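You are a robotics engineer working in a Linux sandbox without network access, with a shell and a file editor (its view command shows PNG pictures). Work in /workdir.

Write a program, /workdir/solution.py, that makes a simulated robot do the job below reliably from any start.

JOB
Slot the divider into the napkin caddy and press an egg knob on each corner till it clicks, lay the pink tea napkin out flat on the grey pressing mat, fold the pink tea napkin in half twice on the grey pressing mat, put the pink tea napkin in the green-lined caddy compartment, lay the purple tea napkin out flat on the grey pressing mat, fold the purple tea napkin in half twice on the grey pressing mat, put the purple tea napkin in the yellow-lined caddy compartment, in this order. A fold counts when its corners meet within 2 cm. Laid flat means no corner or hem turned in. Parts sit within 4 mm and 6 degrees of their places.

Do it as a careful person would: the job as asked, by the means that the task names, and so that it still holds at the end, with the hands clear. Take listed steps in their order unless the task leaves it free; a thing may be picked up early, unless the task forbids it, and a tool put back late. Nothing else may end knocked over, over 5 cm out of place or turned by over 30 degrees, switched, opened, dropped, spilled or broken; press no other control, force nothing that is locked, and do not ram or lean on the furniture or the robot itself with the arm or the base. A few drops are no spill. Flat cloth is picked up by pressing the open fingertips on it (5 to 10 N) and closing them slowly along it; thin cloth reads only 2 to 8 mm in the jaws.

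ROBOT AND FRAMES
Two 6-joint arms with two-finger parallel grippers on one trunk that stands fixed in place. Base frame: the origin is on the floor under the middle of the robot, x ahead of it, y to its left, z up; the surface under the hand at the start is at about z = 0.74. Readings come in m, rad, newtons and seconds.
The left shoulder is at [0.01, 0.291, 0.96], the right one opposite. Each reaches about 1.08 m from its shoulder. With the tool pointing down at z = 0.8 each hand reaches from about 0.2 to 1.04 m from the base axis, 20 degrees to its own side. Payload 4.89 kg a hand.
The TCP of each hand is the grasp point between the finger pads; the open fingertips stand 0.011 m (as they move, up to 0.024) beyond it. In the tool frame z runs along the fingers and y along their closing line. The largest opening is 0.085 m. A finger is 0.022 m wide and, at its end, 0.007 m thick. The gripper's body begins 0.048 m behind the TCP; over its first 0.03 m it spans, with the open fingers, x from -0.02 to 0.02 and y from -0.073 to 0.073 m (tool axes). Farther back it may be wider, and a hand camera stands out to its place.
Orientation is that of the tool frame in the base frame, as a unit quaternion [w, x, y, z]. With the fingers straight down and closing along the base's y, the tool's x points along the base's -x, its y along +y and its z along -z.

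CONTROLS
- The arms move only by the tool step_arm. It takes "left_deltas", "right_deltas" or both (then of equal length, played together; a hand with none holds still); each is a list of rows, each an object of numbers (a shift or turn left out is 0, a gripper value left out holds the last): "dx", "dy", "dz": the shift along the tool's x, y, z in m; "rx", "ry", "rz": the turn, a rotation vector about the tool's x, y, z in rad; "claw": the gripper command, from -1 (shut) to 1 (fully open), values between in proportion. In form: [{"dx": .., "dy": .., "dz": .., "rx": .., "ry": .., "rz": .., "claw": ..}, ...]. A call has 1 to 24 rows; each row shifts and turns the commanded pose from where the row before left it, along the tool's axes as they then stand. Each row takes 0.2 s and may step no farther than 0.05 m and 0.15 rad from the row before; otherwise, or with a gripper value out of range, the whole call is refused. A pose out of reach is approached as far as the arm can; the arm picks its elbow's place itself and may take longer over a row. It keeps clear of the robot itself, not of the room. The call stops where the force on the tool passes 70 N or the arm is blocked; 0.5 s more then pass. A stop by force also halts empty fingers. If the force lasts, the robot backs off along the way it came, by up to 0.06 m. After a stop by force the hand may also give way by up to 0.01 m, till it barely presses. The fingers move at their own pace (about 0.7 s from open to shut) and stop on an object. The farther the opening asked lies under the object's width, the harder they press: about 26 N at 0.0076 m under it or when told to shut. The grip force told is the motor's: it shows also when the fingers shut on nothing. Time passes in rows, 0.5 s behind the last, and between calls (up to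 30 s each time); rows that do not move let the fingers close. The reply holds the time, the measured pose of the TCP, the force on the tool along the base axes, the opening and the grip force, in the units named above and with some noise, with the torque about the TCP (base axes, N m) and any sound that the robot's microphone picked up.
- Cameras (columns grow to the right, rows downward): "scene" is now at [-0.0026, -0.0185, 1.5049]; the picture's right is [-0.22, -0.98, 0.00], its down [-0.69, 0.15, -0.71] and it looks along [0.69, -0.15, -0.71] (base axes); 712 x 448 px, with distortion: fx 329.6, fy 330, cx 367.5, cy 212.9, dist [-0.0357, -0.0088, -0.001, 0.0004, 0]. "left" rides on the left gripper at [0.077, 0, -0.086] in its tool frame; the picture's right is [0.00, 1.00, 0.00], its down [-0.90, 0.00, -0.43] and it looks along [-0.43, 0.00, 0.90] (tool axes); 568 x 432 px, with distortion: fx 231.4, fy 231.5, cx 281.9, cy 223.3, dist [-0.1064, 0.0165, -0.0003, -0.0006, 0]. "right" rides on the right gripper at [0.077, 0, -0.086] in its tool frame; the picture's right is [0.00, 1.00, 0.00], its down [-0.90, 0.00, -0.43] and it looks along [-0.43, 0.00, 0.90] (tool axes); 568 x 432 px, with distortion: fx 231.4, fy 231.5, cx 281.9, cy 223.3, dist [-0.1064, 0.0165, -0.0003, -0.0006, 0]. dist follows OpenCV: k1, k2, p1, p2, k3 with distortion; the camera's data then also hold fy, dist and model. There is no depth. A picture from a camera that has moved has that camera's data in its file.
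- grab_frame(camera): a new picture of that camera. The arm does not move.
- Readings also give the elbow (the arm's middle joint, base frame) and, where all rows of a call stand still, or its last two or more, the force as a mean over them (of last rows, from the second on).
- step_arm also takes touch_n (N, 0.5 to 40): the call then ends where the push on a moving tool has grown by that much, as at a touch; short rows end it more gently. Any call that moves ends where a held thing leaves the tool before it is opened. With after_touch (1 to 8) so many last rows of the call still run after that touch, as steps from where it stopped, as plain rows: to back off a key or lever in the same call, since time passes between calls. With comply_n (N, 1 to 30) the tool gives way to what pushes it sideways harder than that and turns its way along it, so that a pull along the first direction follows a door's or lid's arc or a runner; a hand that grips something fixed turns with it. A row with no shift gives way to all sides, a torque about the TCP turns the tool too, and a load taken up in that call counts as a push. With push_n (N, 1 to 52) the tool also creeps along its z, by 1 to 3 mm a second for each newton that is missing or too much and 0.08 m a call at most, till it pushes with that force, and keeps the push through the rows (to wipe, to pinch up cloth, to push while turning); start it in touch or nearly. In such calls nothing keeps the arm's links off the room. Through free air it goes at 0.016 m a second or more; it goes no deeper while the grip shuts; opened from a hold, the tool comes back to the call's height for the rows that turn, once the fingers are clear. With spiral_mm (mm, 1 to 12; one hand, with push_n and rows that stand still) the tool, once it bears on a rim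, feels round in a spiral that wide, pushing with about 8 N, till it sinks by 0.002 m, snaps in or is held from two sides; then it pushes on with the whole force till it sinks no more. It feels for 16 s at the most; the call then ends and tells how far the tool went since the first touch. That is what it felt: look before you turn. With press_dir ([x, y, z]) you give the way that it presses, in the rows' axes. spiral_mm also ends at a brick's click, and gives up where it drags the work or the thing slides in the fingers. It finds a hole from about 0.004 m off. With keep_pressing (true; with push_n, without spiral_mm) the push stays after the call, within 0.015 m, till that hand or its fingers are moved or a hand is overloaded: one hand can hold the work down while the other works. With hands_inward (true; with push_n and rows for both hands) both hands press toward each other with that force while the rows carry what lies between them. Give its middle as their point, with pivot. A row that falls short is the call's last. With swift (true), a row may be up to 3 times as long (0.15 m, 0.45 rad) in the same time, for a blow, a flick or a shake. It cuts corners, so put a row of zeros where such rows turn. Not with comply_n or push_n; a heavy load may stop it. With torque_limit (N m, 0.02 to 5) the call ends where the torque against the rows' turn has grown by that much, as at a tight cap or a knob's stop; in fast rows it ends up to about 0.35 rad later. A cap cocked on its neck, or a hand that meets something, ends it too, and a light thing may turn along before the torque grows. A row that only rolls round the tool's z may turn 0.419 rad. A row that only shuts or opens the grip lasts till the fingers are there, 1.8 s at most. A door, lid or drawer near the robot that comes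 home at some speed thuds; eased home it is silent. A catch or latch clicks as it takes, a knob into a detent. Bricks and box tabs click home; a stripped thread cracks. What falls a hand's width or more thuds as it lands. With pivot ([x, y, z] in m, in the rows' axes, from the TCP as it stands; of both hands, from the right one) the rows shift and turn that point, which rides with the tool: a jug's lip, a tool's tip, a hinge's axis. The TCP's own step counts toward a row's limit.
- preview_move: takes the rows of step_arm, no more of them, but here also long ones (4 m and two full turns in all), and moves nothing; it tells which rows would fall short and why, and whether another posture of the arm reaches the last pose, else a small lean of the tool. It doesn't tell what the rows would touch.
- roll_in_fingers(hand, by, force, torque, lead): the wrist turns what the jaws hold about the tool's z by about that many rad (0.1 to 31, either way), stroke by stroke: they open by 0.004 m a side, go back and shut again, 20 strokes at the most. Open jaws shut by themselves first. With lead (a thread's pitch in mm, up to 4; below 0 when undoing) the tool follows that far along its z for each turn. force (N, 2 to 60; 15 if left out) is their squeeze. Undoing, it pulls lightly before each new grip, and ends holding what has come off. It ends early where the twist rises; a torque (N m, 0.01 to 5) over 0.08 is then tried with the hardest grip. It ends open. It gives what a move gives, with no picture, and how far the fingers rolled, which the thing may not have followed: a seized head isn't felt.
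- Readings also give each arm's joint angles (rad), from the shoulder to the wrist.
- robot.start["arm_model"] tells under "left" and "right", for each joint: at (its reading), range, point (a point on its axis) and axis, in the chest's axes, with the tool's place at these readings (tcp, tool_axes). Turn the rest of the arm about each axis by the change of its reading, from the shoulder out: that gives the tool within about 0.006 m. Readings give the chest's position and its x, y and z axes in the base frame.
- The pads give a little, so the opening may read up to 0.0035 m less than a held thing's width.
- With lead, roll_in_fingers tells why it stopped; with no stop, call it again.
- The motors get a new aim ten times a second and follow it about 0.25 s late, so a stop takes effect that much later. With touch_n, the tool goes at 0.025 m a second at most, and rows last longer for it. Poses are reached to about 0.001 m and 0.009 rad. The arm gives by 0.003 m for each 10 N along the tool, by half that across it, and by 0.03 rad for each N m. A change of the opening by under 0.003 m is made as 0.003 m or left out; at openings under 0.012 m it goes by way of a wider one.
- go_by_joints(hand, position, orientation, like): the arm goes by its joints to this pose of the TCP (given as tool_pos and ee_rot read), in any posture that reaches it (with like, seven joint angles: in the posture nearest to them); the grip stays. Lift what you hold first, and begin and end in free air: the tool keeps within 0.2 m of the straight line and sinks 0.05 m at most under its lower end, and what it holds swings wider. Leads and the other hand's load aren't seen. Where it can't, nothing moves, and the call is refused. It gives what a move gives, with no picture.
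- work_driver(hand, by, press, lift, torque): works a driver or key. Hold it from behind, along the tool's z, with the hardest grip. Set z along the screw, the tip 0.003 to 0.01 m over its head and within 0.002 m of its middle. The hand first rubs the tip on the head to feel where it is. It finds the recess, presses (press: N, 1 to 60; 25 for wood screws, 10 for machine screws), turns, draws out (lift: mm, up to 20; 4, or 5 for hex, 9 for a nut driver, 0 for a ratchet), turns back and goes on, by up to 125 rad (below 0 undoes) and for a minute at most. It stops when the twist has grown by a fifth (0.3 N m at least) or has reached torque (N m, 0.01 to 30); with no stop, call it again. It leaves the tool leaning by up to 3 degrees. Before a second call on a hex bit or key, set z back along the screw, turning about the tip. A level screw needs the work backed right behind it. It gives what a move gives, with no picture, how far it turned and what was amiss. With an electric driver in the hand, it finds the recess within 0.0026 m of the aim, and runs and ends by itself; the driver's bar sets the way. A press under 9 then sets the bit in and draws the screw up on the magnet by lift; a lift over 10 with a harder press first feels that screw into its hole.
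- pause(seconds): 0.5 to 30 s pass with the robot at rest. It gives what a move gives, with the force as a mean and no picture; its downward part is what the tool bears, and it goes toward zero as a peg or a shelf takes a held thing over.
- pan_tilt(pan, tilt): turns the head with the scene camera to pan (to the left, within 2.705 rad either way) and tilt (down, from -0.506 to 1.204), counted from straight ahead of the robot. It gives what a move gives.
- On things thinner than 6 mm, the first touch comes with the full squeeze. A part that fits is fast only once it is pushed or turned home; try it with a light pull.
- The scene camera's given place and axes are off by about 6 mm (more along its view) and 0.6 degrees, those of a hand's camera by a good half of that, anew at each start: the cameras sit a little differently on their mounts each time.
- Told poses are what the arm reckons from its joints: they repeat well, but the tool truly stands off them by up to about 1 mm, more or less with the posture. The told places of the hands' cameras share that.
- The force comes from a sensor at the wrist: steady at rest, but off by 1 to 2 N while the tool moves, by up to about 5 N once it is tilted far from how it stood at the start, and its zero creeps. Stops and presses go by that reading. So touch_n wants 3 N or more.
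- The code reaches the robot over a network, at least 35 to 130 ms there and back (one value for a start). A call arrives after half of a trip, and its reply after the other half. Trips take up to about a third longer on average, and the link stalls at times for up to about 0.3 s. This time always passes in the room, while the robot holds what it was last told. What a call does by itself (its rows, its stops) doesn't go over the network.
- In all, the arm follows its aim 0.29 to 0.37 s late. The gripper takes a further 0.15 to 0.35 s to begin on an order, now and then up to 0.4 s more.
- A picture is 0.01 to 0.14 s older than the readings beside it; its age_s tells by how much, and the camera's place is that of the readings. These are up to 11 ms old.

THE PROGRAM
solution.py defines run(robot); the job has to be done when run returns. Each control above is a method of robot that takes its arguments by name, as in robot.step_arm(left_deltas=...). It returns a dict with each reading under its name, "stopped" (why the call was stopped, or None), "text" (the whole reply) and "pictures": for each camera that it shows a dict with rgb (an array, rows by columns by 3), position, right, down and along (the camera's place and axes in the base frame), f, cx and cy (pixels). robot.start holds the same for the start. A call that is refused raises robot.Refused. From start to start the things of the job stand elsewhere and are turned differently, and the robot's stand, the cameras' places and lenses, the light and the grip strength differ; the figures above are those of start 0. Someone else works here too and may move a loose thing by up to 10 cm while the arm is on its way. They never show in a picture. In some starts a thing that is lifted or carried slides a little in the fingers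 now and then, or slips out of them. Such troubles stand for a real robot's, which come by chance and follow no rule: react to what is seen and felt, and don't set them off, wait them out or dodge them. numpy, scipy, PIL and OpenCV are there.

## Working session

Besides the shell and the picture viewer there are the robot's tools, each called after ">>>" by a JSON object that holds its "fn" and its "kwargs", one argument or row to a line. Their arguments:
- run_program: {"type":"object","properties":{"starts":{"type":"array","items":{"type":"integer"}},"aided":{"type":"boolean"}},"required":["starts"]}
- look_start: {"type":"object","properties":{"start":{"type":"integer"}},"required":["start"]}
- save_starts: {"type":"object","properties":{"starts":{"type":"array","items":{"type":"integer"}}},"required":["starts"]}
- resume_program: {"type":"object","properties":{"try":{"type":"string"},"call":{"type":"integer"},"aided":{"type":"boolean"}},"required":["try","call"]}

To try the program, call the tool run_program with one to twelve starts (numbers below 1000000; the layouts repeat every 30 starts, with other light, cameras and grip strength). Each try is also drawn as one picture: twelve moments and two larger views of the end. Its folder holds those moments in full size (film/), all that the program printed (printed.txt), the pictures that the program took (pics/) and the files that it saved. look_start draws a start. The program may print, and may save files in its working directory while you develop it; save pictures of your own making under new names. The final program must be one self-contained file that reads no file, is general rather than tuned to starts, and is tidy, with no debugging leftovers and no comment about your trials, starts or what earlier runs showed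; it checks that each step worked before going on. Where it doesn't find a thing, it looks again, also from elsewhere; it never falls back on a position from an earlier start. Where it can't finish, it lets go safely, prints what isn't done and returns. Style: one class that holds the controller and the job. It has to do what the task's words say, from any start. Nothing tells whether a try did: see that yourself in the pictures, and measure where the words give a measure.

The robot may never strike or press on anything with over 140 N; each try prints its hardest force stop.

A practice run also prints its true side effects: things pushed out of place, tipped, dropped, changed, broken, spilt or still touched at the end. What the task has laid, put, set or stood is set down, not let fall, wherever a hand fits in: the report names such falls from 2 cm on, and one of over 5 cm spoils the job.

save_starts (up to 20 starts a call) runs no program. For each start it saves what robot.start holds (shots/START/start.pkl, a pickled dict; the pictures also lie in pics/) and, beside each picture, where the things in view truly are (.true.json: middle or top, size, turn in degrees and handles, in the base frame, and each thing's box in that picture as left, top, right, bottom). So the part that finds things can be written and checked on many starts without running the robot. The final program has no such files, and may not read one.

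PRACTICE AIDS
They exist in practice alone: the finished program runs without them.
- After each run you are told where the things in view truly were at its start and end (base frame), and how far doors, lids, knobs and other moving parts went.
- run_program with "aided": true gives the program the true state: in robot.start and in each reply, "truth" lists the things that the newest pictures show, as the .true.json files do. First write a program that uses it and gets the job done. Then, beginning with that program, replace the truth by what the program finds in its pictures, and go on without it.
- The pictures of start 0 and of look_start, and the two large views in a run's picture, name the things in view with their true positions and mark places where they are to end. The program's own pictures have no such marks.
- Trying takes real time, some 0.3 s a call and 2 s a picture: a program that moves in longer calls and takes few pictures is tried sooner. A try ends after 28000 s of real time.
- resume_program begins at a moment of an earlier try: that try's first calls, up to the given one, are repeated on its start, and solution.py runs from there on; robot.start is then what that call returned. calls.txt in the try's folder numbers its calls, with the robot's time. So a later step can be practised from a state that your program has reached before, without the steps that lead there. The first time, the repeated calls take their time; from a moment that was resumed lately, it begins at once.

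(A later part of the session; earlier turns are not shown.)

```bash
cd /workdir; cat src/00_head.py src/10_motion.py src/20_camera.py
```

```text
"""Assemble the napkin caddy, then flatten, fold and stow two tea napkins.

A hand's pose is (x, y, z, yaw, lean, roll): yaw turns the downward tool about
the vertical, lean tips the fingers away from the camera's side, and roll tips
them along their closing line. A frame is (x, y, yaw) on the table.
"""
import cv2
import numpy as np
from scipy.optimize import least_squares
from scipy.spatial.transform import Rotation

HANDS = ("left", "right")
SIDE = {"left": 1.0, "right": -1.0}

# Arm and gripper geometry (m).
SHOULDER = (0.06, 0.42, 0.96)
ARM_SPAN, ARM_OFFSET, WRIST_LINK, TOOL_LENGTH = 0.809, 0.134, 0.1, 0.242
HAND_CAMERA = np.array([0.077, 0.0, -0.086])
JAW = 0.085
OPEN_TIP, TIP = 0.011, 0.0245  # the fingertips beyond the TCP, open and shut

# The things of the job (m).
TABLE_Z, MAT_Z, MAT_HALF = 0.740, 0.745, 0.19
RIM_Z, LINING_Z, PEG_Z = 0.773, 0.748, 0.7765
CADDY_HALF = (0.206, 0.098)
PEG = (0.196, 0.085)
COMPARTMENT = 0.096
DIVIDER_HALF, DIVIDER_THICK, DIVIDER_Z, DIVIDER_TOP = 0.098, 0.010, 0.772, 0.797
SLOT_RISE = 0.007  # from the mat up to the slots' floor
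EGG_Z, EGG_RISE = 0.760, 0.028  # an egg's middle on the mat, and from there up to a peg
EGG_HOLD = 0.015  # the TCP above a held egg's middle
NAPKIN = 0.30

# Colours as (tint, warmth) against the mat's grey: least and most of each.
COLOURS = {
    "wood": ((-0.32, -0.07), (0.22, 0.70)),
    "grey": ((-0.12, 0.12), (-0.25, 0.18)),
    "green": ((-1.30, -0.45), (-0.20, 0.50)),
    "yellow": ((-1.50, -0.42), (0.62, 2.00)),
    "brown": ((-0.10, 0.25), (0.36, 1.30)),
    "blue": ((-0.40, 0.08), (-1.30, -0.32)),
    "pink": ((0.21, 2.00), (0.02, 2.00)),
    "purple": ((0.25, 2.00), (-0.90, 0.12)),
}


class Job:
    """The controller and the job."""

    class Stuck(Exception):
        """A step cannot be finished."""

    def __init__(self, robot):
        self.robot = robot
        self.reading = robot.start
        self.aim, self.pose = {}, {}
        for hand in HANDS:
            self.pose[hand] = np.zeros(6)
            self.resync(hand)
        self.mount = {camera: np.zeros(6) for camera in ("scene",) + HANDS}
        self.grey = {camera: np.array([0.05, 0.15]) for camera in self.mount}
        self.heard = set()
        self.table = self.mat = self.caddy = None

    # ------------------------------------------------------------ geometry

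    @staticmethod
    def wrap(angle, period=2 * np.pi):
        return (angle + period / 2) % period - period / 2

    @staticmethod
    def heading(angle):
        return np.array([np.cos(angle), np.sin(angle)])

    @staticmethod
    def bearing(vector):
        return float(np.arctan2(vector[1], vector[0]))

    @staticmethod
    def unit(vector):
        return vector / max(np.linalg.norm(vector), 1e-9)

    @staticmethod
    def across(vector):
        return np.array([-vector[1], vector[0]])

    @staticmethod
    def rotation(yaw, lean, roll=0.0):
        return Rotation.from_euler("ZXY", [yaw, roll, np.pi - lean])

    @staticmethod
    def posed(place, z, yaw, lean=0.0, roll=0.0):
        return np.array([place[0], place[1], z, yaw, lean, roll])

    @staticmethod
    def raised(pose, dz):
        return pose + [0, 0, dz, 0, 0, 0]

    def placed(self, frame, points):
        """Points given in a frame (x, y, yaw) on the table, in the base frame."""
        points = np.array(points, float)
        along = self.heading(frame[2])
        points[..., :2] = frame[:2] + points[..., :1] * along + points[..., 1:2] * self.across(along)
        return points

    def outward(self, hand, point):
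        """Bearing of the arm's plane when the hand stands over a point."""
        offset = np.asarray(point[:2]) - [SHOULDER[0], SIDE[hand] * SHOULDER[1]]
        return self.bearing(offset) + SIDE[hand] * np.arcsin(min(ARM_OFFSET / np.linalg.norm(offset), 1.0))

    def reachable(self, hand, pose):
        tool = self.rotation(*pose[3:]).apply([0, 0, 1.0])
        wrist = np.asarray(pose[:3]) - TOOL_LENGTH * tool
        plane = self.outward(hand, wrist)
        normal = np.append(self.across(self.heading(plane)), 0.0)
        link = np.cross(tool, normal)
        if np.linalg.norm(link) < 0.5 or abs(pose[3] - plane) > 2.9:
            return False
        shoulder = np.array(SHOULDER) * [1, SIDE[hand], 1]
        span = wrist - WRIST_LINK * self.unit(link) + SIDE[hand] * ARM_OFFSET * normal - shoulder
        return 0.2 < np.linalg.norm(span) < ARM_SPAN

    def within_reach(self, hand, pose):
        """The pose, drawn toward the shoulder as far as it needs."""
        pose = np.array(pose, float)
        for _ in range(60):
            if self.reachable(hand, pose):
                break
            pose[:2] -= 0.01 * self.heading(self.outward(hand, pose))
        return pose

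    # -------------------------------------------------------------- motion

    def measured(self, hand):
        w, x, y, z = self.reading[hand + "_ee_rot"]
        return np.array(self.reading[hand + "_tool_pos"]), Rotation.from_quat([x, y, z, w])

    def height(self, hand):
        return self.reading[hand + "_tool_pos"][2]

    def opening(self, hand):
        return self.reading[hand + "_opening"]

    def resync(self, hand):
        """Take the commanded pose to be the measured one."""
        position, rotation = self.aim[hand] = self.measured(hand)
        closing, tool = rotation.apply([[0, 1.0, 0], [0, 0, 1.0]])
        yaw = self.bearing(closing) - np.pi / 2
        yaw = self.pose[hand][3] + self.wrap(yaw - self.pose[hand][3])
        roll = np.arcsin(closing[2])
        lean = np.arctan2(tool[:2] @ self.heading(yaw), -tool[2] / np.cos(roll))
        self.pose[hand] = np.array([*position, yaw, lean, roll])

    def move(self, paths, jaws=None, step=0.048, rest=0, **options):
        """Take each hand through its poses, in step with the other; True if all rows ran."""
        paths = {hand: np.vstack([self.pose[hand], path]) for hand, path in paths.items()}
        legs = np.array([np.diff(path, axis=0) for path in paths.values()])
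        counts = np.maximum(np.linalg.norm(legs[..., :3], axis=2) / step,
                            np.linalg.norm(legs[..., 3:], axis=2) / 0.135).max(axis=0)
        counts = np.maximum(np.ceil(counts - 1e-6), 1).astype(int)
        stations = {}
        for hand, path in paths.items():
            parts = [np.linspace(a, b, n + 1)[1:] for a, b, n in zip(path, path[1:], counts)]
            stations[hand] = np.vstack(parts + [path[-1]] * rest)
        total = counts.sum() + rest
        for first in range(0, total, 24):
            if not self.play({hand: rows[first:first + 24] for hand, rows in stations.items()}, jaws, options):
                return False
        return True

    def play(self, stations, jaws, options):
        """One step_arm call with a row for each station; jaws is one width or one a row."""
        deltas = {}
        for hand, poses in stations.items():
            rows = deltas[hand + "_deltas"] = []
            for index, pose in enumerate(poses):
                position, rotation = self.aim[hand]
                self.aim[hand] = (pose[:3], self.rotation(*pose[3:]))
                shift = rotation.inv().apply(pose[:3] - position)
                turn = (rotation.inv() * self.aim[hand][1]).as_rotvec()
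                rows.append(dict(zip(("dx", "dy", "dz", "rx", "ry", "rz"), map(float, [*shift, *turn]))))
                if jaws is not None:
                    width = np.broadcast_to(jaws, len(poses))[index]
                    rows[-1]["claw"] = float(np.clip(2 * width / JAW - 1, -1, 1))
            self.pose[hand] = np.array(poses[-1])
        self.reading = self.robot.step_arm(**deltas, **options)
        self.heard.update(sound for sound in ("snap",) if sound in self.reading["text"])
        whole = not self.reading["stopped"] and "out of reach" not in self.reading["text"]
        for hand in stations:
            astray = np.linalg.norm(self.measured(hand)[0] - self.aim[hand][0]) > 0.004
            free = np.linalg.norm(self.reading[hand + "_ft_force"]) < 5.0
            if not whole or (astray and free):
                self.resync(hand)
        return whole

    def arrive(self, hand, pose, jaws=None):
        """Go to a pose and take out what the readings show to be left over."""
        pose = np.array(pose, float)
        self.move({hand: [pose]}, jaws, rest=1)
        for _ in range(3):
            position, rotation = self.measured(hand)
            turn = (rotation.inv() * self.rotation(*pose[3:])).magnitude()
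            if np.linalg.norm(position[:2] - pose[:2]) < 0.0005 and turn < 0.007:
                break
            self.aim[hand] = ((position + pose[:3]) / 2, rotation)
            self.move({hand: [pose]}, rest=1)

    def shifted(self, hand, dz):
        return self.raised(self.pose[hand], dz)

    def set_jaws(self, hands, width):
        self.move({hand: [self.pose[hand]] for hand in hands}, width)

    def travel(self, goals, jaws=None, clearance=0.90):
        """Go to poses by way of a height that clears everything on the table."""
        paths = {}
        for hand, goal in goals.items():
            start, over = self.pose[hand].copy(), np.array(goal, float)
            start[2], over[2] = max(start[2], clearance), max(over[2], clearance)
            paths[hand] = [self.within_reach(hand, start), self.within_reach(hand, over), goal]
        return self.move(paths, jaws, rest=1)

    def parking(self, hand):
        return self.posed((0.46, SIDE[hand] * 0.56), 1.08, 0.0)

    def park(self, hands=HANDS):
        away = {hand: self.parking(hand) for hand in hands
                if np.linalg.norm(self.pose[hand] - self.parking(hand)) > 0.02}
        if away:
            self.travel(away)

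    # ------------------------------------------------------------- cameras

    def shoot(self, camera):
        picture = dict(self.robot.grab_frame(camera=camera)["pictures"][camera], name=camera)
        if camera in HANDS:
            picture.update(jaws=self.opening(camera), tool=self.measured(camera))
        return picture

    def viewpoint(self, hand, target, height, yaw):
        """A pose from which the hand's camera sees a point clear of the fingers."""
        for back in np.arange(0.0, 0.5, 0.01):
            offset = back * self.heading(self.outward(hand, target))
            lean = np.arctan2(offset @ self.heading(yaw), height) - 0.14
            lens = np.append(np.asarray(target[:2]) - offset, MAT_Z + height)
            pose = np.array([*(lens - self.rotation(yaw, lean).apply(HAND_CAMERA)), yaw, lean, 0.0])
            if self.reachable(hand, pose):
                break
        return pose

    def look(self, hand, target, height, yaw):
        empty = self.reading[hand + "_gripper_force"] < 1.0
        self.travel({hand: self.viewpoint(hand, target, height, yaw)}, JAW if empty else None, 0.86)
        return self.shoot(hand)

    def lens(self, picture):
        """The camera's place and axes (rows: right, down, along), with its mount's error taken out."""
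        axes = np.array([picture["right"], picture["down"], picture["along"]])
        error = self.mount[picture["name"]]
        return picture["position"] + error[:3] @ axes, Rotation.from_rotvec(error[3:]).as_matrix() @ axes

    def project(self, picture, points):
        """Pixels of points in the base frame; those outside the lens's field get (-1, -1)."""
        position, axes = self.lens(picture)
        local = (np.asarray(points) - position) @ axes.T
        x, y = (local[..., i] / np.maximum(local[..., 2], 1e-3) for i in (0, 1))
        k1, k2, p1, p2, k3 = picture["dist"]
        r2 = x * x + y * y
        gain = 1 + r2 * (k1 + r2 * (k2 + r2 * k3))
        u = picture["f"] * (x * gain + 2 * p1 * x * y + p2 * (r2 + 2 * x * x)) + picture["cx"]
        v = picture["fy"] * (y * gain + 2 * p2 * x * y + p1 * (r2 + 2 * y * y)) + picture["cy"]
        return np.where((r2 < 3.2)[..., None], np.stack([u, v], axis=-1), -1.0)

    def rays(self, picture, pixels):
        matrix = np.array([[picture["f"], 0, picture["cx"]], [0, picture["fy"], picture["cy"]], [0, 0, 1.0]])
        flat = cv2.undistortPointsIter(np.reshape(pixels, (-1, 1, 2)).astype(float), matrix,
                                       np.asarray(picture["dist"], float), None, None,
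                                       (cv2.TERM_CRITERIA_COUNT, 30, 0))[:, 0]
        return np.column_stack([flat, np.ones(len(flat))]) @ self.lens(picture)[1]

    def on_plane(self, picture, pixels, z):
        """Where the rays of pixels meet the level z."""
        position, rays = self.lens(picture)[0], self.rays(picture, pixels)
        return (position + rays * ((z - position[2]) / rays[:, 2:]))[:, :2].reshape(np.shape(pixels))

    def sample(self, picture, points):
        """The picture's colours at points of the base frame, and which of them are in view."""
        pixels = self.project(picture, points).astype(np.float32)
        u, v = pixels[..., 0], pixels[..., 1]
        rows, columns = picture["rgb"].shape[:2]
        seen = (u > 1) & (u < columns - 2) & (v > 1) & (v < rows - 2)
        if picture["name"] in HANDS:
            aside, below = np.abs(u - picture["cx"]), v - picture["cy"]
            gap = 1700 * picture["jaws"] / 2 - 8
            seen &= (below < np.maximum(8, 0.75 * (aside - gap - 45))) | ((aside < gap) & (below < 120))
        return cv2.remap(picture["rgb"].astype(np.float32), u, v, cv2.INTER_LINEAR), seen

    def chroma(self, picture, rgb):
        """Tint (green to magenta) and warmth (blue to orange), which shade leaves alone."""
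        red, green, blue = np.moveaxis(np.log(rgb + 4.0), -1, 0)
        return np.stack([red + blue - 2 * green, red - blue], axis=-1) - self.grey[picture["name"]]

    def overhead(self, picture, centre, half, z, cell):
        """The picture redrawn as a map of the level z: rows run along y, columns along x."""
        steps = np.arange(-round(half / cell), round(half / cell) + 1) * cell
        x, y = np.meshgrid(centre[0] + steps, centre[1] + steps)
        rgb, seen = self.sample(picture, np.stack([x, y, np.full_like(x, z)], axis=-1))
        rgb = cv2.GaussianBlur(rgb, (0, 0), 0.8)
        return dict(rgb=rgb, chroma=self.chroma(picture, rgb), seen=seen, cell=cell,
                    xy=np.stack([x, y], axis=-1))

    @staticmethod
    def coloured(view, colour):
        low, high = np.array(COLOURS[colour]).T
        within = np.all((view["chroma"] > low) & (view["chroma"] < high), axis=-1)
        return within & view["seen"] & (view["rgb"].max(axis=-1) > 45)

    @staticmethod
    def inside(view, polygon, margin=0.0):
        """The part of a map that lies in a polygon, grown or shrunk by a margin."""
        mask = np.zeros(view["seen"].shape, np.uint8)
        corners = [np.round((polygon - view["xy"][0, 0]) / view["cell"]).astype(np.int32)]
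        cv2.fillPoly(mask, corners, 1)
        if margin:
            cv2.polylines(mask, corners, True, int(margin > 0), max(round(2 * abs(margin) / view["cell"]), 1))
        return mask > 0

    @staticmethod
    def blobs(view, mask, least, smooth=0.0):
        """Connected patches of at least that area and thicker than smooth, largest first."""
        size = 2 * int(smooth / view["cell"] / 2) + 1
        kernel = cv2.getStructuringElement(cv2.MORPH_ELLIPSE, (size, size))
        mask = cv2.morphologyEx(mask.astype(np.uint8), cv2.MORPH_OPEN, kernel)
        count, labels, stats, _ = cv2.connectedComponentsWithStats(mask)
        areas = stats[:, cv2.CC_STAT_AREA] * view["cell"] ** 2
        return [labels == i for i in sorted(range(1, count), key=lambda i: -areas[i]) if areas[i] >= least]

    @staticmethod
    def hull(points):
        return cv2.convexHull(np.asarray(points, np.float32))[:, 0].astype(float)

    @staticmethod
    def box(points):
        """Middle, half sides (the longer first) and bearing of the smallest box round points."""
        centre, size, angle = cv2.minAreaRect(np.asarray(points, np.float32))
        return np.array(centre), np.sort(size)[::-1] / 2, np.radians(angle + 90 * (size[0] < size[1]))

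    # ------------------------------------------------- fitting to outlines

    @staticmethod
    def rectangle(centre, half, low, high, weights):
        """Edges of a rectangle: ends, outward normal, the level that shows from outside and from
        inside, and the mix of red, green and blue that rises outward across them."""
        edges = []
        for normal in np.array([[1.0, 0], [0, 1], [-1, 0], [0, -1]]):
            middle, run = centre + normal * half, normal[::-1] * np.maximum(np.array(half) - 0.015, 0.003)
            edges.append((middle - run, middle + run, normal, low, high, np.array(weights, float)))
        return edges

    def edge_marks(self, picture, frame, edges, reach):
        """Pixels at which the picture shows the edges of a thing that stands near frame."""
        steps = np.linspace(-reach, reach, 41)
        eye = self.lens(picture)[0][:2] - frame[:2]
        eye = np.array([eye @ self.heading(frame[2]), eye @ self.across(self.heading(frame[2]))])
        marks = []
        for start, end, normal, outer, inner, weights in edges:
            z = outer if (eye - start) @ normal > 0 else inner
            local = np.linspace(start, end, 30)[:, None] + steps[:, None] * normal
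            points = self.placed(frame, np.concatenate([local, np.full(local.shape[:2] + (1,), z)], axis=-1))
            rgb, seen = self.sample(picture, points)
            profile = cv2.GaussianBlur((rgb @ weights).astype(np.float32), (0, 0), 1.5, sigmaY=0.01)
            slope = np.gradient(profile, axis=1)
            rows, peak = np.arange(len(slope)), slope[:, 3:-3].argmax(axis=1) + 3
            left, top, right = (slope[rows, peak + i] for i in (-1, 0, 1))
            rise = profile[rows, np.minimum(peak + 6, 40)] - profile[rows, np.maximum(peak - 6, 0)]
            good = seen.all(axis=1) & (rise > 12) & (top > left) & (top > right)
            part = 0.5 * (left - right) / np.minimum(left - 2 * top + right, -1e-6)
            found = points[rows, peak] + part[:, None] * (points[rows, peak + 1] - points[rows, peak])
            if good.sum() >= 4:
                marks.append((picture, self.project(picture, found[good]), z, normal, start @ normal))
        return marks

    def finger_marks(self, picture):
        """Pixels at which a hand's picture shows the inner edges of its two open fingertips."""
        position, rotation = picture["tool"]
        ys = np.outer([1, -1], picture["jaws"] / 2 + np.linspace(-0.012, 0.012, 81))
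        points = position + rotation.apply(np.column_stack([0 * ys.ravel(), ys.ravel(), 0 * ys.ravel() + OPEN_TIP]))
        light = np.log(self.sample(picture, points.reshape(2, 81, 3))[0].sum(axis=-1) + 12)
        edge = np.gradient(cv2.GaussianBlur(light, (0, 0), 2.0, sigmaY=0.01), axis=1).argmin(axis=1)
        return self.project(picture, points.reshape(2, 81, 3)[[0, 1], edge])

    def off_middle(self, picture, pixels):
        """How far the middle between two pixels, at the fingertips, seems to lie aside of the tool's axis."""
        position, rotation = picture["tool"]
        origin, rays = (rotation.inv().apply(part) for part in (self.lens(picture)[0] - position,
                                                                 self.rays(picture, pixels)))
        return np.mean(origin[1] + rays[:, 1] * (OPEN_TIP - origin[2]) / rays[:, 2])

    def fit(self, pictures, frame, edges, reaches, calibrate=()):
        """Refine a thing's frame, and the mounts of the cameras named, on its edges in pictures.
        Returns the frame and how many marks lie on the edges."""
        def misses(values):
            for index, camera in enumerate(calibrate):
                self.mount[camera] = values[3 + 6 * index:9 + 6 * index]
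            gaps = [(self.on_plane(picture, pixels, z) - values[:2])
                    @ self.placed(np.array([0, 0, values[2]]), normal) - offset
                    for picture, pixels, z, normal, offset in marks]
            aside = np.repeat([self.off_middle(*pair) for pair in fingers], 40)
            return np.concatenate(gaps + [aside, values[3:] * 0.15, (values[:3] - frame) * 0.01]) * 1000

        fingers = [(picture, self.finger_marks(picture)) for picture in pictures if calibrate and "tool" in picture]
        values = np.concatenate([frame] + [self.mount[camera] for camera in calibrate])
        for reach in reaches:
            marks = [mark for picture in pictures for mark in self.edge_marks(picture, values[:3], edges, reach)]
            if not marks:
                return frame, 0
            values = least_squares(misses, values, loss="soft_l1", f_scale=reach * 50, x_scale=0.01).x
        return values[:3], int(np.sum(np.abs(misses(values)[:-len(values) - 40 * len(fingers)]) < 2.0))

    def round_outline(self, picture, centre, z, radii, weights):
        """Fit an ellipse to the rim of a round thing at the level z, across which a mix of red, green
        and blue falls. Returns its middle, half axes (the longer first) and bearing, or None."""
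        steps = np.linspace(*radii, 40)
        rays = self.heading(np.linspace(0, 2 * np.pi, 48, endpoint=False)).T
        for _ in range(3):
            points = centre + rays[:, None] * steps[:, None]
            rgb, _ = self.sample(picture, np.concatenate([points, np.full((48, 40, 1), z)], axis=-1))
            profile = cv2.GaussianBlur((rgb @ weights).astype(np.float32), (0, 0), 1.5, sigmaY=0.7)
            if np.median(profile[:, 0] - profile[:, -1]) < 8:
                return None
            rim = points[np.arange(48), np.gradient(profile, axis=1).argmin(axis=1)]
            for keep in (42, 36, 36):
                middle, size, angle = cv2.fitEllipse((1000 * rim).astype(np.float32))
                local = self.placed(np.array([0, 0, -np.radians(angle)]), 1000 * rim - middle)
                rim = rim[np.argsort(np.abs(np.linalg.norm(2 * local / size, axis=1) - 1))[:keep]]
            if not np.linalg.norm(np.array(middle) / 1000 - centre) < radii[1]:
                return None
            centre = np.array(middle) / 1000
        return centre, np.sort(size)[::-1] / 2000, np.radians(angle + 90 * (size[0] < size[1]))
```

```bash
cd /workdir; cat src/30_survey.py src/40_assembly.py
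```

```text
    # -------------------------------------------------------------- survey

    def mat_edges(self):
        return self.rectangle(np.zeros(2), (MAT_HALF, MAT_HALF), TABLE_Z, MAT_Z, (1, 0, -1))

    def caddy_edges(self):
        edges = self.rectangle(np.zeros(2), CADDY_HALF, TABLE_Z, RIM_Z, (1, 0, -1))
        for sign in (1, -1):
            lining = self.rectangle(np.array([sign * COMPARTMENT, 0]), (0.09, 0.09), RIM_Z, LINING_Z, (0, -1, 1))
            for start, end, normal, outer, inner, weights in lining:
                on_floor = normal[0] == -sign
                edges.append((start, end, normal, inner if on_floor else outer, inner, weights))
        return edges

    def table_view(self, picture, z=MAT_Z, cell=0.003):
        return self.overhead(picture, (0.75, -0.1), 0.95, z, cell)

    def spot_table_and_mat(self, picture):
        view = self.table_view(picture, cell=0.004)
        wood = self.blobs(view, self.coloured(view, "wood") & (view["xy"][..., 0] < 1.3), 0.01, 0.02)
        if not wood:
            return False
        light = np.median(view["rgb"][wood[0]][:, 1])
        wood = [part for part in wood if np.median(view["rgb"][part][:, 1]) > 0.7 * light]
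        self.table = cv2.boxPoints(cv2.minAreaRect(view["xy"][np.any(wood, axis=0)].astype(np.float32)))
        grey = self.coloured(view, "grey") & self.inside(view, self.table)
        grey = cv2.morphologyEx(grey.astype(np.uint8), cv2.MORPH_CLOSE, np.ones((3, 3), np.uint8))
        for patch in self.blobs(view, grey, 0.05, 0.035):
            centre, half, yaw = self.box(view["xy"][patch])
            if np.abs(half - MAT_HALF).max() < 0.035:
                self.mat = np.array([*centre, self.wrap(yaw, np.pi / 2)])
                return True
        return False

    def on_mat(self, point, margin=0.0):
        return np.abs(self.placed(self.mat * [0, 0, -1], point[:2] - self.mat[:2])).max() < MAT_HALF + margin

    def balance(self, picture):
        """Take the camera's colour cast from the mat."""
        view = self.overhead(picture, self.mat, MAT_HALF - 0.02, MAT_Z, 0.005)
        if view["seen"].mean() > 0.3:
            self.grey[picture["name"]] += np.median(view["chroma"][view["seen"]], axis=0)

    def calibrate(self, pictures):
        """Place the mat and correct the cameras' mounts by its edges."""
        self.mat, _ = self.fit(pictures, self.mat, self.mat_edges(), (0.03,))
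        self.mat, marks = self.fit(pictures, self.mat, self.mat_edges(), (0.018, 0.008), tuple(self.mount))
        for picture in {picture["name"]: picture for picture in pictures}.values():
            self.balance(picture)
        return marks > 40 * len(pictures)

    def survey(self):
        self.park()
        pan, tilt = self.reading["head pan, tilt"]
        for turn in (0.0, 0.3, -0.3):
            if turn:
                self.reading = self.robot.pan_tilt(pan=pan + turn, tilt=tilt)
            pictures = [self.shoot("scene")]
            if not self.spot_table_and_mat(pictures[0]):
                continue
            for hand in HANDS:
                for swing, height in ((1.5, 0.38), (0.0, 0.30), (-1.5, 0.38)):
                    yaw = self.outward(hand, self.mat) - SIDE[hand] * swing
                    pictures.append(self.look(hand, self.mat, height, yaw))
                self.park([hand])
            if self.calibrate(pictures):
                return
        raise self.Stuck("the pressing mat was not found")

    def spot_caddy(self, picture):
        """The caddy's rough frame, with x toward the green lining."""
        view = self.table_view(picture, LINING_Z + 0.01, 0.004)
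        on_table = self.inside(view, self.table)
        linings = [self.blobs(view, self.coloured(view, colour) & on_table, 0.006, 0.015)
                   for colour in ("green", "yellow")]
        if not all(linings):
            return None
        green, yellow = (view["xy"][found[0]].mean(axis=0) for found in linings)
        return np.array([*(green + yellow) / 2, self.bearing(green - yellow)])

    def views_of_table(self):
        """Pictures that cover the table between them, taken one by one as they are asked for."""
        self.park()
        yield self.shoot("scene")
        for hand, aside in (("right", 0.0), ("right", -0.36), ("left", 0.34)):
            self.park([other for other in HANDS if other != hand])
            for ahead in (0.0, 0.22):
                target = self.mat[:2] + [ahead, aside]
                yield self.look(hand, target, 0.38, self.outward(hand, target))

    def locate_caddy(self):
        """Measure the caddy's frame from above, wherever it is now; returns the picture."""
        def guesses():
            if self.caddy is not None:
                yield self.caddy
            yield from map(self.spot_caddy, self.views_of_table())

        for guess in guesses():
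            for _ in range(0 if guess is None else 2):
                self.park(["left"])
                picture = self.look("right", guess, 0.30, self.wrap(guess[2], np.pi) + np.pi / 2)
                rough = self.spot_caddy(picture)
                if rough is None:
                    break
                frame, marks = self.fit([picture], rough, self.caddy_edges(), (0.025, 0.01, 0.005))
                if marks > 130 and np.linalg.norm(frame[:2] - guess[:2]) < 0.04:
                    self.caddy = frame
                    return picture
                guess = rough
        raise self.Stuck("the caddy was not found")

    # ------------------------------------------------------------- divider

    def spot_divider(self, picture, near):
        """Rough frame and half width of the brown board nearest to a place in a picture, or None."""
        view = self.table_view(picture, DIVIDER_Z, 0.002)
        brown = self.coloured(view, "brown") & self.inside(view, self.table, -0.015)
        boxes = [self.box(view["xy"][patch]) for patch in self.blobs(view, brown, 0.001, 0.005)]
        boards = [(np.array([*centre, bearing]), half[1]) for centre, half, bearing in boxes
                  if 0.6 < half[0] / DIVIDER_HALF < 1.3 and half[1] < 0.04]
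        return min(boards, key=lambda board: np.linalg.norm(board[0][:2] - near[:2]), default=None)

    def locate_divider(self):
        """The standing divider's frame, from above."""
        edges = self.rectangle(np.zeros(2), (DIVIDER_HALF, DIVIDER_THICK / 2), DIVIDER_Z, DIVIDER_Z, (-1, 1, 0))
        for picture in self.views_of_table():
            found = self.spot_divider(picture, self.mat)
            for _ in range(0 if found is None else 3):
                guess = found[0]
                self.park(["left"])
                picture = self.look("right", guess, 0.24, self.wrap(guess[2] + np.pi / 2, np.pi))
                found = self.spot_divider(picture, guess)
                if found is None:
                    break
                if np.linalg.norm(found[0][:2] - guess[:2]) < 0.015:
                    if found[1] > 0.018:
                        raise self.Stuck("the divider lies on its side")
                    slid = [np.append(self.placed(found[0], [shift, 0]), found[0][2]) for shift in (0, 0.015, -0.015)]
                    frame, marks = max((self.fit([picture], start, edges, (0.012, 0.008)) for start in slid),
                                       key=lambda fitted: fitted[1])
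                    return frame if marks > 70 else found[0]
        raise self.Stuck("the divider was not found")

    def feel_top(self, frame):
        """The height of the divider's arch, by a touch with the shut fingertips."""
        over = self.posed(frame, DIVIDER_TOP + 0.04 + TIP, self.wrap(frame[2] + np.pi / 2, np.pi))
        self.travel({"right": over}, jaws=0.0, clearance=0.86)
        self.move({"right": [self.shifted("right", -0.07)]}, touch_n=4.0)
        top = self.height("right") - TIP
        self.move({"right": [over]})
        return top

    def divider_in_slots(self, picture):
        view = self.overhead(picture, self.caddy, 0.11, DIVIDER_Z + SLOT_RISE, 0.001)
        strip = self.placed(self.caddy, [[0.01, 0.09], [-0.01, 0.09], [-0.01, -0.09], [0.01, -0.09]])
        return self.coloured(view, "brown")[self.inside(view, strip)].mean() > 0.15

    def slot_divider(self):
        seat, home = DIVIDER_TOP + SLOT_RISE, False
        for _ in range(6):
            if self.divider_in_slots(self.locate_caddy()):
                divider = self.caddy + [0, 0, np.pi / 2]
                top = seat if home else self.feel_top(divider)
                if abs(top - seat) < 0.003:
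                    return
            else:
                divider = self.locate_divider()
                top = DIVIDER_TOP if self.on_mat(divider) else self.feel_top(divider)
            log('divider', divider, top, 'caddy', self.caddy)
            home = top > DIVIDER_Z and self.carry_divider(divider, top)
        raise self.Stuck("the divider does not sit in its slots")

    def carry_divider(self, divider, top):
        """Take the divider by its arch and push it into the slots; True if it went all the way down."""
        seat = DIVIDER_TOP + SLOT_RISE
        yaw = self.wrap(divider[2] - np.pi / 2, np.pi) + np.pi / 2
        grasp = self.posed(divider, top, yaw)
        self.travel({"right": self.raised(grasp, 0.04)}, jaws=0.032, clearance=0.86)
        self.arrive("right", grasp)
        self.set_jaws(["right"], 0.0)
        over = self.posed(self.caddy, seat + 0.028, yaw + self.wrap(self.caddy[2] + np.pi / 2 - yaw, np.pi))
        home = False
        for aside in (0.0, 0.002, -0.002):
            over[:2] = self.caddy[:2] + aside * self.heading(self.caddy[2])
            held = abs(self.opening("right") - DIVIDER_THICK) < 0.004
            if home or not held or not self.travel({"right": over}, clearance=seat + 0.038):
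                break
            self.arrive("right", over)
            self.move({"right": [self.shifted("right", -0.034)]}, touch_n=5.0)
            self.press_down("right", 8.0, rest=4)
            if self.height("right") > seat + 0.015:
                self.press_down("right", 12.0, spiral_mm=4)
            if self.height("right") > seat + 0.003:
                twists = np.outer([1, 2, 1, 0, -1, -2, -1, 0], [0, 0, 0, 0.02, 0, 0])
                self.move({"right": self.pose["right"] + twists}, push_n=12.0)
            self.press_down("right", 15.0)
            home = self.height("right") < seat + 0.002
            self.resync("right")
        self.let_go("right", 0.032)
        return home

    def let_go(self, hand, width, lift=0.05):
        """Ease off any push, open and rise."""
        self.resync(hand)
        self.set_jaws([hand], width)
        self.move({hand: [self.within_reach(hand, self.shifted(hand, lift))]}, rest=1)

    # ---------------------------------------------------------------- eggs

    def pegs(self):
        return self.placed(self.caddy, [[a * PEG[0], b * PEG[1]] for a in (1, -1) for b in (1, -1)])

    def spot_eggs(self, picture, z=EGG_Z):
        """Rough places of all egg knobs in a picture."""
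        view = self.table_view(picture, z, 0.002)
        blueness = (view["rgb"] @ [-1, 0, 1]).astype(np.float32)
        standout = cv2.morphologyEx(blueness, cv2.MORPH_TOPHAT, np.ones((21, 21), np.uint8))
        blue = self.coloured(view, "blue") & (standout > 25) & self.inside(view, self.table, -0.005)
        return [view["xy"][patch].mean(axis=0) for patch in self.blobs(view, blue, 1.5e-4, 0.006)
                if patch.sum() * view["cell"] ** 2 < 2e-3 and np.median(view["chroma"][patch][:, 0]) < -0.04]

    def egg_outline(self, picture, near, z):
        outline = self.round_outline(picture, np.asarray(near[:2]), z, (0.006, 0.024), (-1, 0, 1))
        return outline if outline and 0.010 < outline[1][1] < 0.0145 else None

    def near_peg(self, picture, egg):
        """Whether an egg seen at that place on the table's level would be on a peg at a peg's level."""
        raised = self.on_plane(picture, self.project(picture, np.append(egg, EGG_Z)), EGG_Z + EGG_RISE)
        return np.linalg.norm(self.pegs() - raised, axis=1).min() < 0.008

    def locate_egg(self):
        """A loose egg's outline from straight above: the one farthest from the robot."""
        def pictures():
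            yield self.look("right", self.mat, 0.32, self.outward("right", self.mat))
            yield from self.views_of_table()

        for picture in pictures():
            eggs = [egg for egg in self.spot_eggs(picture) if not self.near_peg(picture, egg)]
            for egg in sorted(eggs, key=lambda egg: egg[0]):
                for _ in range(2):
                    self.park(["left"])
                    close = self.look("right", egg, 0.17, self.outward("right", egg))
                    seen = [other for other in self.spot_eggs(close) if not self.near_peg(close, other)]
                    nearest = min(seen, key=lambda other: np.linalg.norm(other - egg), default=None)
                    outline = None if nearest is None else self.egg_outline(close, nearest, EGG_Z)
                    if outline is None:
                        break
                    if np.linalg.norm(outline[0] - egg) < 0.015:
                        return outline
                    egg = outline[0]
        raise self.Stuck("no loose egg knob was found")

    def egg_pose(self, centre, z, yaw, lean):
        """The hand's pose with an egg's middle at that place."""
        return self.posed(centre - EGG_HOLD * np.tan(lean) * self.heading(yaw), z + EGG_HOLD, yaw, lean)

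    def peg_attitude(self, *places):
        """Yaw (from outward) and the least lean with which the hand can work at all these places."""
        for swing, lean in [(0.0, lean) for lean in (0.0, 0.1, 0.2, 0.3, 0.4)] + \
                           [(2.88, -lean) for lean in np.arange(0.4, 0.95, 0.05)]:
            if all(self.reachable("right", self.egg_pose(place, z, self.outward("right", place) + swing, lean))
                   for place in places for z in (EGG_Z, EGG_Z + EGG_RISE + 0.015)):
                return swing, lean
        raise self.Stuck("a corner of the caddy is out of reach")

    def held_egg(self, picture):
        """The middle of the held egg in a picture of the right hand, in pixels."""
        position, rotation = picture["tool"]
        column, row = np.round(self.project(picture, position + rotation.apply([0, 0, EGG_HOLD]))).astype(int)
        red, green, blue = np.moveaxis(np.log(cv2.GaussianBlur(picture["rgb"], (0, 0), 1.5) + 4.0), -1, 0)
        teal = (np.minimum(green, blue) - red > 0.1)[row - 45:row + 45, column - 32:column + 32]
        return np.argwhere(teal).mean(axis=0) if teal.any() else np.zeros(2)

    def sight_peg(self, index, swing):
        """Measure a peg's place from above; with the picture."""
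        for _ in range(3):
            peg = self.pegs()[index]
            picture = self.look("right", peg, 0.18, self.outward("right", peg) + swing)
            outline = self.round_outline(picture, peg, PEG_Z, (0.001, 0.007), (1, -0.5, -0.8))
            if outline and np.linalg.norm(outline[0] - peg) < 0.004 and 0.002 < outline[1][1] < 0.0045:
                return outline[0], picture
            self.locate_caddy()
        return self.pegs()[index], picture

    def holds_egg(self):
        return 0.018 < self.opening("right") < 0.034

    def fit_egg(self, index):
        """Fetch an egg and press it on a peg; True if it clicked."""
        centre, half, bearing = self.locate_egg()
        swing, lean = self.peg_attitude(centre, self.pegs()[index])
        grasp = self.egg_pose(centre, EGG_Z, self.outward("right", centre) + swing, lean)
        self.travel({"right": self.raised(grasp, 0.04)}, jaws=0.046, clearance=0.84)
        self.arrive("right", grasp)
        grip = self.measured("right")[1].inv().apply(np.append(centre, EGG_Z) - self.measured("right")[0]) * [1, 0, 1]
        self.set_jaws(["right"], 0.0)
        if not self.holds_egg():
            self.let_go("right", 0.046)
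            return False
        taken = self.held_egg(self.shoot("right"))
        peg, picture = self.sight_peg(index, swing)
        log('egg', centre, half, 'grip', grip, 'taken', taken, 'carried', self.held_egg(picture), 'peg', peg, peg - self.pegs()[index], swing, lean)
        if self.holds_egg() and np.linalg.norm(self.held_egg(picture) - taken) > 4:
            self.travel({"right": self.raised(grasp, 0.02)}, clearance=0.84)
            self.move({"right": [self.shifted("right", -0.022)]}, touch_n=3.0)
            self.let_go("right", 0.046)
            return False
        pose = self.posed(peg, EGG_Z + EGG_RISE + 0.012, self.outward("right", peg) + swing, lean)
        pose[:3] -= self.rotation(*pose[3:]).apply(grip)
        if not (self.holds_egg() and self.travel({"right": pose}, clearance=0.84)):
            return False
        self.arrive("right", pose)
        self.heard.clear()
        self.move({"right": [self.shifted("right", -0.016)]}, touch_n=4.0)
        self.press_down("right", 7.0)
        on_top = self.height("right") > pose[2] - 0.008
        self.press_down("right", 28.0, **({"spiral_mm": 4} if on_top else {}))
        self.let_go("right", 0.046, 0.04)
        for _ in range(2):
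            if "snap" not in self.heard and self.egg_on_peg(peg):
                self.thumb(peg, pose[3], lean)
        return "snap" in self.heard

    def press_down(self, hand, force, rest=2, **options):
        down = self.aim[hand][1].inv().apply([0, 0, -1.0])
        self.move({hand: [self.pose[hand]]}, rest=rest, push_n=force, press_dir=down.tolist(), **options)

    def egg_on_peg(self, peg):
        outline = self.egg_outline(self.shoot("right"), peg, EGG_Z + EGG_RISE)
        return outline is not None and np.linalg.norm(outline[0] - peg) < 0.006

    def thumb(self, peg, yaw, lean):
        """Press a seated egg home from above with the shut fingertips."""
        touch = np.array([-0.009 * np.sign(lean) * (abs(lean) > 0.05), 0, TIP])
        top = np.append(peg, EGG_Z + EGG_RISE + 0.016 + 0.014) - self.rotation(yaw, lean).apply(touch)
        self.set_jaws(["right"], 0.0)
        self.arrive("right", [*top, yaw, lean, 0.0])
        self.move({"right": [self.shifted("right", -0.02)]}, touch_n=4.0)
        self.press_down("right", 32.0, rest=6)
        self.move({"right": [self.within_reach("right", self.shifted("right", 0.05))]}, rest=1)
        self.set_jaws(["right"], 0.046)

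    def fit_eggs(self):
        for index in range(4):
            for _ in range(5):
                if self.fit_egg(index):
                    break
                self.locate_caddy()
            else:
                raise self.Stuck("an egg knob did not click on")
```

```bash
cd /workdir; cat src/50_cloth.py src/99_run.py build.sh dev.py lib8.py last.sh
```

```text
    # ------------------------------------------------------- seeing napkins

    def napkin_outline(self, picture, colour):
        """A napkin's outline in a picture, anticlockwise, and whether all of it is in view; or None."""
        view = self.table_view(picture, cell=0.004)
        patches = self.blobs(view, self.coloured(view, colour) & self.inside(view, self.table, -0.01), 0.004, 0.012)
        if not patches:
            return None
        view = self.overhead(picture, view["xy"][patches[0]].mean(axis=0), 0.3, MAT_Z, 0.001)
        patches = self.blobs(view, self.coloured(view, colour) & self.inside(view, self.table, 0.01), 0.003, 0.003)
        if not patches:
            return None
        patch = patches[0].astype(np.uint8)
        contour = cv2.findContours(patch, cv2.RETR_EXTERNAL, cv2.CHAIN_APPROX_NONE)[0][0][::-1, 0]
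        whole = view["seen"][cv2.dilate(patch, np.ones((7, 7), np.uint8)) > 0].all()
        return view["xy"][contour[:, 1], contour[:, 0]], whole

    def see_napkin(self, colour, near):
        """A napkin's whole outline from above."""
        def guesses():
            yield near
            for picture in self.views_of_table():
                found = self.napkin_outline(picture, colour)
                yield found and self.box(found[0])[0]

        for guess in guesses():
            for height in () if guess is None else (0.42, 0.5, 0.58):
                hand = "left" if guess[1] > -0.05 else "right"
                self.park([other for other in HANDS if other != hand])
                found = self.napkin_outline(self.look(hand, guess, height, self.outward(hand, guess)), colour)
                if found is None:
                    break
                if found[1]:
                    return found[0]
                guess = self.box(found[0])[0]
        raise self.Stuck(f"the {colour} napkin was not found")

    def vertices(self, outline, tolerance=0.005):
        """The outline's bends: their places, inner angles and outward bisectors."""
        points = cv2.approxPolyDP(outline.astype(np.float32), tolerance, True)[:, 0].astype(float)
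        while True:
            ahead = np.roll(points, -1, axis=0) - points
            bearings = np.arctan2(ahead[:, 1], ahead[:, 0])
            turns = self.wrap(bearings - np.roll(bearings, 1))
            slightest = np.abs(turns).argmin()
            if abs(turns[slightest]) > 0.25 or len(points) < 4:
                return points, np.pi - turns, bearings - turns / 2 - np.pi / 2
            points = np.delete(points, slightest, axis=0)

    # ----------------------------------------------------- handling napkins

    def reaching(self, hand, place, z, yaw, level=False):
        """The pose with the shut fingertips at a place, tipped outward no more than reach needs, or None.
        With level, both fingertips stay at one height."""
        turn = self.outward(hand, place) - yaw
        way = np.array([np.sign(np.cos(turn)), 0.0]) if level else self.heading(turn)
        for tilt in np.arange(0.0, 0.55 if level else 1.2, 0.05):
            pose = self.posed(place, z, yaw, *(tilt * way))
            pose[:3] -= self.rotation(*pose[3:]).apply([0, 0, TIP])
            if self.reachable(hand, pose) and self.reachable(hand, self.raised(pose, -0.01)):
                return pose
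        return None

    def fingertips(self, hand):
        return self.pose[hand][:3] + self.rotation(*self.pose[hand][3:]).apply([0, 0, TIP])

    def floor(self, place):
        return MAT_Z if self.on_mat(place) else TABLE_Z

    def pinch(self, poses, width=0.022, force=7.0):
        """Press the open fingertips on cloth and shut them along it; True if every hand got some."""
        self.travel({hand: self.raised(pose, 0.03) for hand, pose in poses.items()}, width, 0.84)
        self.move({hand: [self.raised(pose, 0.003)] for hand, pose in poses.items()}, step=0.015)
        still = {hand: [self.pose[hand]] for hand in poses}
        self.move(still, rest=1, push_n=force)
        self.move(still, [width * 0.7, width * 0.35, 0.0], rest=2, push_n=force)
        self.move({hand: [self.raised(pose, 0.012)] for hand, pose in poses.items()}, step=0.01)
        return self.holding(poses)

    def holding(self, hands):
        return all(self.opening(hand) > 0.0005 for hand in hands)

    def carry(self, tracks, step=0.03):
        """Take the fingertips through waypoints (x, y, z, yaw); True if all hands still hold their cloth."""
        paths = {hand: [self.reaching(hand, point, *point[2:]) for point in track] for hand, track in tracks.items()}
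        return self.move(paths, step=step, rest=1) and self.holding(tracks)

    def release(self, hands, width=0.03):
        self.set_jaws(hands, width)
        self.move({hand: [self.within_reach(hand, self.shifted(hand, 0.06))] for hand in hands}, step=0.02)


def run(robot):
    Job(robot).run()
#!/bin/bash
# build.sh            -> final program ; build.sh exp.py -> dev program
cd /workdir
if [ -z "$1" ]; then cat src/*.py > solution.py; else cat $(ls src/*.py | grep -v 99_run) dev.py cal.py "$@" > solution.py; fi
python3 -m py_compile solution.py

import time
np.set_printoptions(precision=4, suppress=True, linewidth=170)
_log=open('log.txt','w')
def log(*a): print(*a,file=_log,flush=True)
class Spy:
    def __init__(s, robot):
        s.r=robot; s.start=robot.start; s.Refused=robot.Refused; s.truth=robot.start.get('truth'); s.t0=time.time(); s.quiet=False
        if 'left_tool_pos' not in s.start: s.start=robot.pause(seconds=0.5)
    def __getattr__(s, n):
        f=getattr(s.r,n)
        def g(**k):
            L=f(**k)
            if n=='grab_frame': s.truth=L.get('truth')
            if n=='step_arm' and not s.quiet:
                used=[h for h in HANDS if h+'_deltas' in k]
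                extra=[l.replace('the force on the tool changed by as much as was asked','TOUCH').split('; the commanded')[0][:120] for l in L['text'].split('\n') if not l.startswith(('left_','right_','chest','head','clock','left joints allow','right joints allow'))]
                log('  . t=%.1f/%.0f n%d'%(L['clock'],time.time()-s.t0,len(k[used[0]+'_deltas'])),*['%s %.4f %.4f %.4f f%+.1f%+.1f%+.1f o%.1f g%.0f'%(h[0],*L[h+'_tool_pos'],*L[h+'_ft_force'],1000*L[h+'_opening'],L[h+'_gripper_force']) for h in used],{a:b for a,b in k.items() if 'deltas' not in a} or '',extra or '')
            return L
        return g
    def things(s,n): return [t for t in (s.truth or []) if t['name']==n]
    def nap(s,ref=None):
        L=s.things('tea napkin')
        if ref is not None and L: L=[min(L,key=lambda t:np.linalg.norm(np.array(t['centre'][:2])-ref[:2]))]
        for n in L: log('   TRUE nap',n['centre'],n['own_corners'],n['lies_open'],n['top_z'])
        return L[0] if L else None
def show(j,r,near,colour='pink'):
    q=r.quiet; r.quiet=True
    o=j.see_napkin(colour,near); n=r.nap(o.mean(0)); r.quiet=q
    log('   area %.3f'%(cv2.contourArea(o.astype(np.float32))/.09), j.box(o)[1]*2); return o,np.array(n['own_corners'])
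def peek(j,r,h,tag=''):
    j.shoot(h); n=min(r.things('tea napkin'),key=lambda t:np.linalg.norm(np.array(t['centre'][:2])-j.mat[:2])); log(tag,n['own_corners'],n['lies_open'],n['top_z']); return np.array(n['own_corners'])
def tip(j,h,place,z,yaw,roll=0,lean=0):
    p=j.posed(place,z,yaw,lean,roll); p[:3]-=j.rotation(*p[3:]).apply([0,0,TIP]); return p
def near_corners(C):
    N=C[np.argsort(C[:,0])[:2],:2]; N=N[np.argsort(-N[:,1])]; F=C[np.argsort(C[:,0])[2:],:2]; return N,F[np.argsort(-F[:,1])]
def yawfor(j,h,p,y): 
    o=j.outward(h,p); return o+j.wrap(y-o,np.pi)
def plough(j,r,h,pt,nb,yaw,w,gap,rolls,f=6,steps=(0.75,0.5,0.0),shots=False):
    n=j.heading(nb); sg=np.sign(j.across(j.heading(yaw))@n)
    def at(width,roll): return tip(j,h,pt-(w-gap-width/2)*n,MAT_Z,yaw,-sg*roll)
    j.travel({h:j.raised(at(w,rolls[0]),0.03)},w,0.80); j.move({h:[j.raised(at(w,rolls[0]),0.001)]},step=0.015)
    j.move({h:[j.pose[h]]},rest=2,push_n=f)
    for s,roll in zip(steps,rolls[1:]):
        q=at(w*s,roll); q[2]=j.pose[h][2]; j.move({h:[q]},w*s,rest=2 if s else 3,push_n=f)
        if shots: j.shoot(h)
    return sg
def pin(j,r,h,p,f=6):
    y=-SIDE[h]*np.pi/2
    j.travel({h:tip(j,h,p,0.78,y)},0.0,0.80); j.move({h:[tip(j,h,p,0.747,y)]},step=0.015); j.move({h:[j.pose[h]]},rest=2,push_n=f,keep_pressing=True)
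def wipe(j,r,h,a,b,f=2.0,step=0.008):
    a,b=np.array(a),np.array(b); y=yawfor(j,h,a,j.bearing(b-a)+np.pi/2)
    j.travel({h:tip(j,h,a,0.77,y)},0.0,0.79); j.move({h:[tip(j,h,a,0.7465,y)]},step=0.015); j.move({h:[j.pose[h]]},rest=1,push_n=f)
    q=tip(j,h,b,0.7465,y); q[2]=j.pose[h][2]; j.move({h:[q]},step=step,push_n=f); j.move({h:[j.shifted(h,0.05)]})
def pinch2(j,r,spots,w=0.024,f=6):
    """spots: hand -> (place, yaw[, lean])"""
    P={h:tip(j,h,s[0],MAT_Z,s[1],0,s[2] if len(s)>2 else 0) for h,s in spots.items()}
    j.travel({h:j.raised(p,0.03) for h,p in P.items()},w,0.82); j.move({h:[j.raised(p,0.001)] for h,p in P.items()},step=0.015)
    st={h:[j.pose[h]] for h in P}; j.move(st,rest=2,push_n=f); j.move(st,[w*0.55,0,0],rest=2,push_n=f)
    j.move({h:[j.raised(p,0.012)] for h,p in P.items()},step=0.01)
def go(j,L,step=0.03,rest=1): j.move({h:[p[h] for p in L] for h in L[0]},step=step,rest=rest)
def pair(j,c,z,line,w,Y):
    return {h:tip(j,h,np.array(c[:2])+SIDE[h]*w/2*j.heading(line),z,line-np.pi/2+Y[h]) for h in HANDS}
def taut(j,c,z,line,w,Y,most):
    while True:
        go(j,[pair(j,c,z,line,w,Y)],rest=3); t=(np.array(j.reading['right_ft_force'])-j.reading['left_ft_force'])[:2]@j.heading(line)/2
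        if t>0.8 or w>=most: return w
        w+=0.004
def plough2(j,r,G,w=0.026,gap=0.006,roll=0.05,f=6):
    """G: hand -> (point on hem, outward bearing, yaw); returns fingertip places"""
    def at(h,width):
        pt,nb,yaw=G[h]; n=j.heading(nb); sg=np.sign(j.across(j.heading(yaw))@n)
        return tip(j,h,pt-(w-gap-width/2)*n,MAT_Z,yaw,-sg*roll)
    j.travel({h:j.raised(at(h,w),0.03) for h in G},w,0.82); j.move({h:[j.raised(at(h,w),0.001)] for h in G},step=0.015)
    j.move({h:[j.pose[h]] for h in G},rest=2,push_n=f)
    for s in (0.55,0):
        Q={h:at(h,w*s) for h in G}
        for h in G: Q[h][2]=j.pose[h][2]
        j.move({h:[Q[h]] for h in G},w*s,rest=2 if s else 4,push_n=f)
    j.move({h:[j.raised(at(h,0),0.015)] for h in G},step=0.01)
    return {h:j.fingertips(h)[:2] for h in G}
def midfold(j,r,C,m):
    Y={'left':-np.pi/2,'right':np.pi/2}; L=np.pi/2
    N,F=near_corners(C); M=(N+F)/2; u=j.unit(M[0]-M[1]); line=j.bearing(u)
    S={'left':(M[0]-0.016*u,line-np.pi/2+Y['left']),'right':(M[1]+0.016*u,line-np.pi/2+Y['right'])}
    pinch2(j,r,S,0.03,8); w=np.linalg.norm(S['left'][0]-S['right'][0]); c=M.mean(0)
    if not j.holding(HANDS): return
    go(j,[pair(j,c,0.93,line,w,Y)],0.03); w=taut(j,c,0.93,line,w,Y,w+0.012); j.shoot('scene'); peek(j,r,'left','hung')
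    go(j,[pair(j,m[:2]+[0.13,0],0.92,L,w,Y),pair(j,m[:2]+[-0.03,0],0.775,L,w,Y),pair(j,m[:2]+[-0.065,0],0.752,L,w,Y)],0.025)
    j.set_jaws(HANDS,0.05); j.move({h:[j.shifted(h,0.04)] for h in HANDS},step=0.02); peek(j,r,'left','free'); peek(j,r,'right','free')
    return show(j,r,m[:2])
def hold(j,hands):
    """function (centre, z, turn, spread) -> poses, moving the present grips rigidly"""
    T={h:j.fingertips(h)[:2] for h in hands}; c0=np.mean(list(T.values()),0); A={h:j.pose[h][3:].copy() for h in hands}
    def at(c,z,turn=0,spread=0):
        return {h:tip(j,h,j.placed(np.array([c[0],c[1],turn]),(T[h]-c0)+spread/2*j.unit(T[h]-c0)),z,A[h][0]+turn,A[h][2],A[h][1]) for h in hands}
    return at,c0
def spread4(C): return max(np.linalg.norm(a-b) for a in C for b in C)
def hemgrip(j,h,pt,nb,yaw,w,gap,roll,lean=0):
    n=j.heading(nb); sg=np.sign(j.across(j.heading(yaw))@n)
    return (tip(j,h,pt-(w-gap)*n,MAT_Z+0.011*abs(np.sin(lean)),yaw,-sg*roll,lean), n/2)
def grab(j,r,G,w,f):
    """G: hand -> (pose when shut, drift of the pose per unit opening)"""
    def at(h,width): p=G[h][0].copy(); p[:2]+=G[h][1]*width; return p
    if not j.travel({h:j.raised(at(h,w),0.03) for h in G},w,0.82): log('blocked'); return False
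    j.move({h:[j.raised(at(h,w),0.001)] for h in G},step=0.015)
    j.move({h:[j.pose[h]] for h in G},rest=2,push_n=f)
    for s in (0.5,0):
        Q={h:at(h,w*s) for h in G}
        for h in G: Q[h][2]=j.pose[h][2]
        j.move({h:[Q[h]] for h in G},w*s,rest=2 if s else 4,push_n=f)
    j.move({h:[j.raised(at(h,0),0.012)] for h in G},step=0.01)
    return j.holding(G)
def deep(j,r,h,pt,nb,yaw,w,gap,t,f,n=4,shots=False):
    nn=j.heading(nb); sg=np.sign(j.across(j.heading(yaw))@nn)
    def at(width): return tip(j,h,pt-(w-gap-width/2)*nn,MAT_Z,yaw,-sg*t/(max(width,0.012)+0.007))
    j.travel({h:j.raised(at(w),0.03)},w,0.82); j.arrive(h,j.raised(at(w),0.002))
    j.move({h:[j.pose[h]]},rest=2,push_n=f)
    for wd in list(np.linspace(w,0.012,n)[1:])+[0]:
        q=at(wd); q[2]=j.pose[h][2]; j.move({h:[q]},wd,rest=2 if wd else 4,push_n=f)
        if shots: j.shoot(h)
    j.move({h:[j.raised(at(0),0.015)]},step=0.01)
#!/bin/bash
# last.sh N cols scale crop : montage of the last N pictures of the newest run
R=$(ls -d runs/* | tail -1); python3 mont.py tmp/m.png $2 $3 $(for f in $(ls $R/pics/*.png | sort -V | tail -$1); do echo $f${4:+:$4}; done)
```

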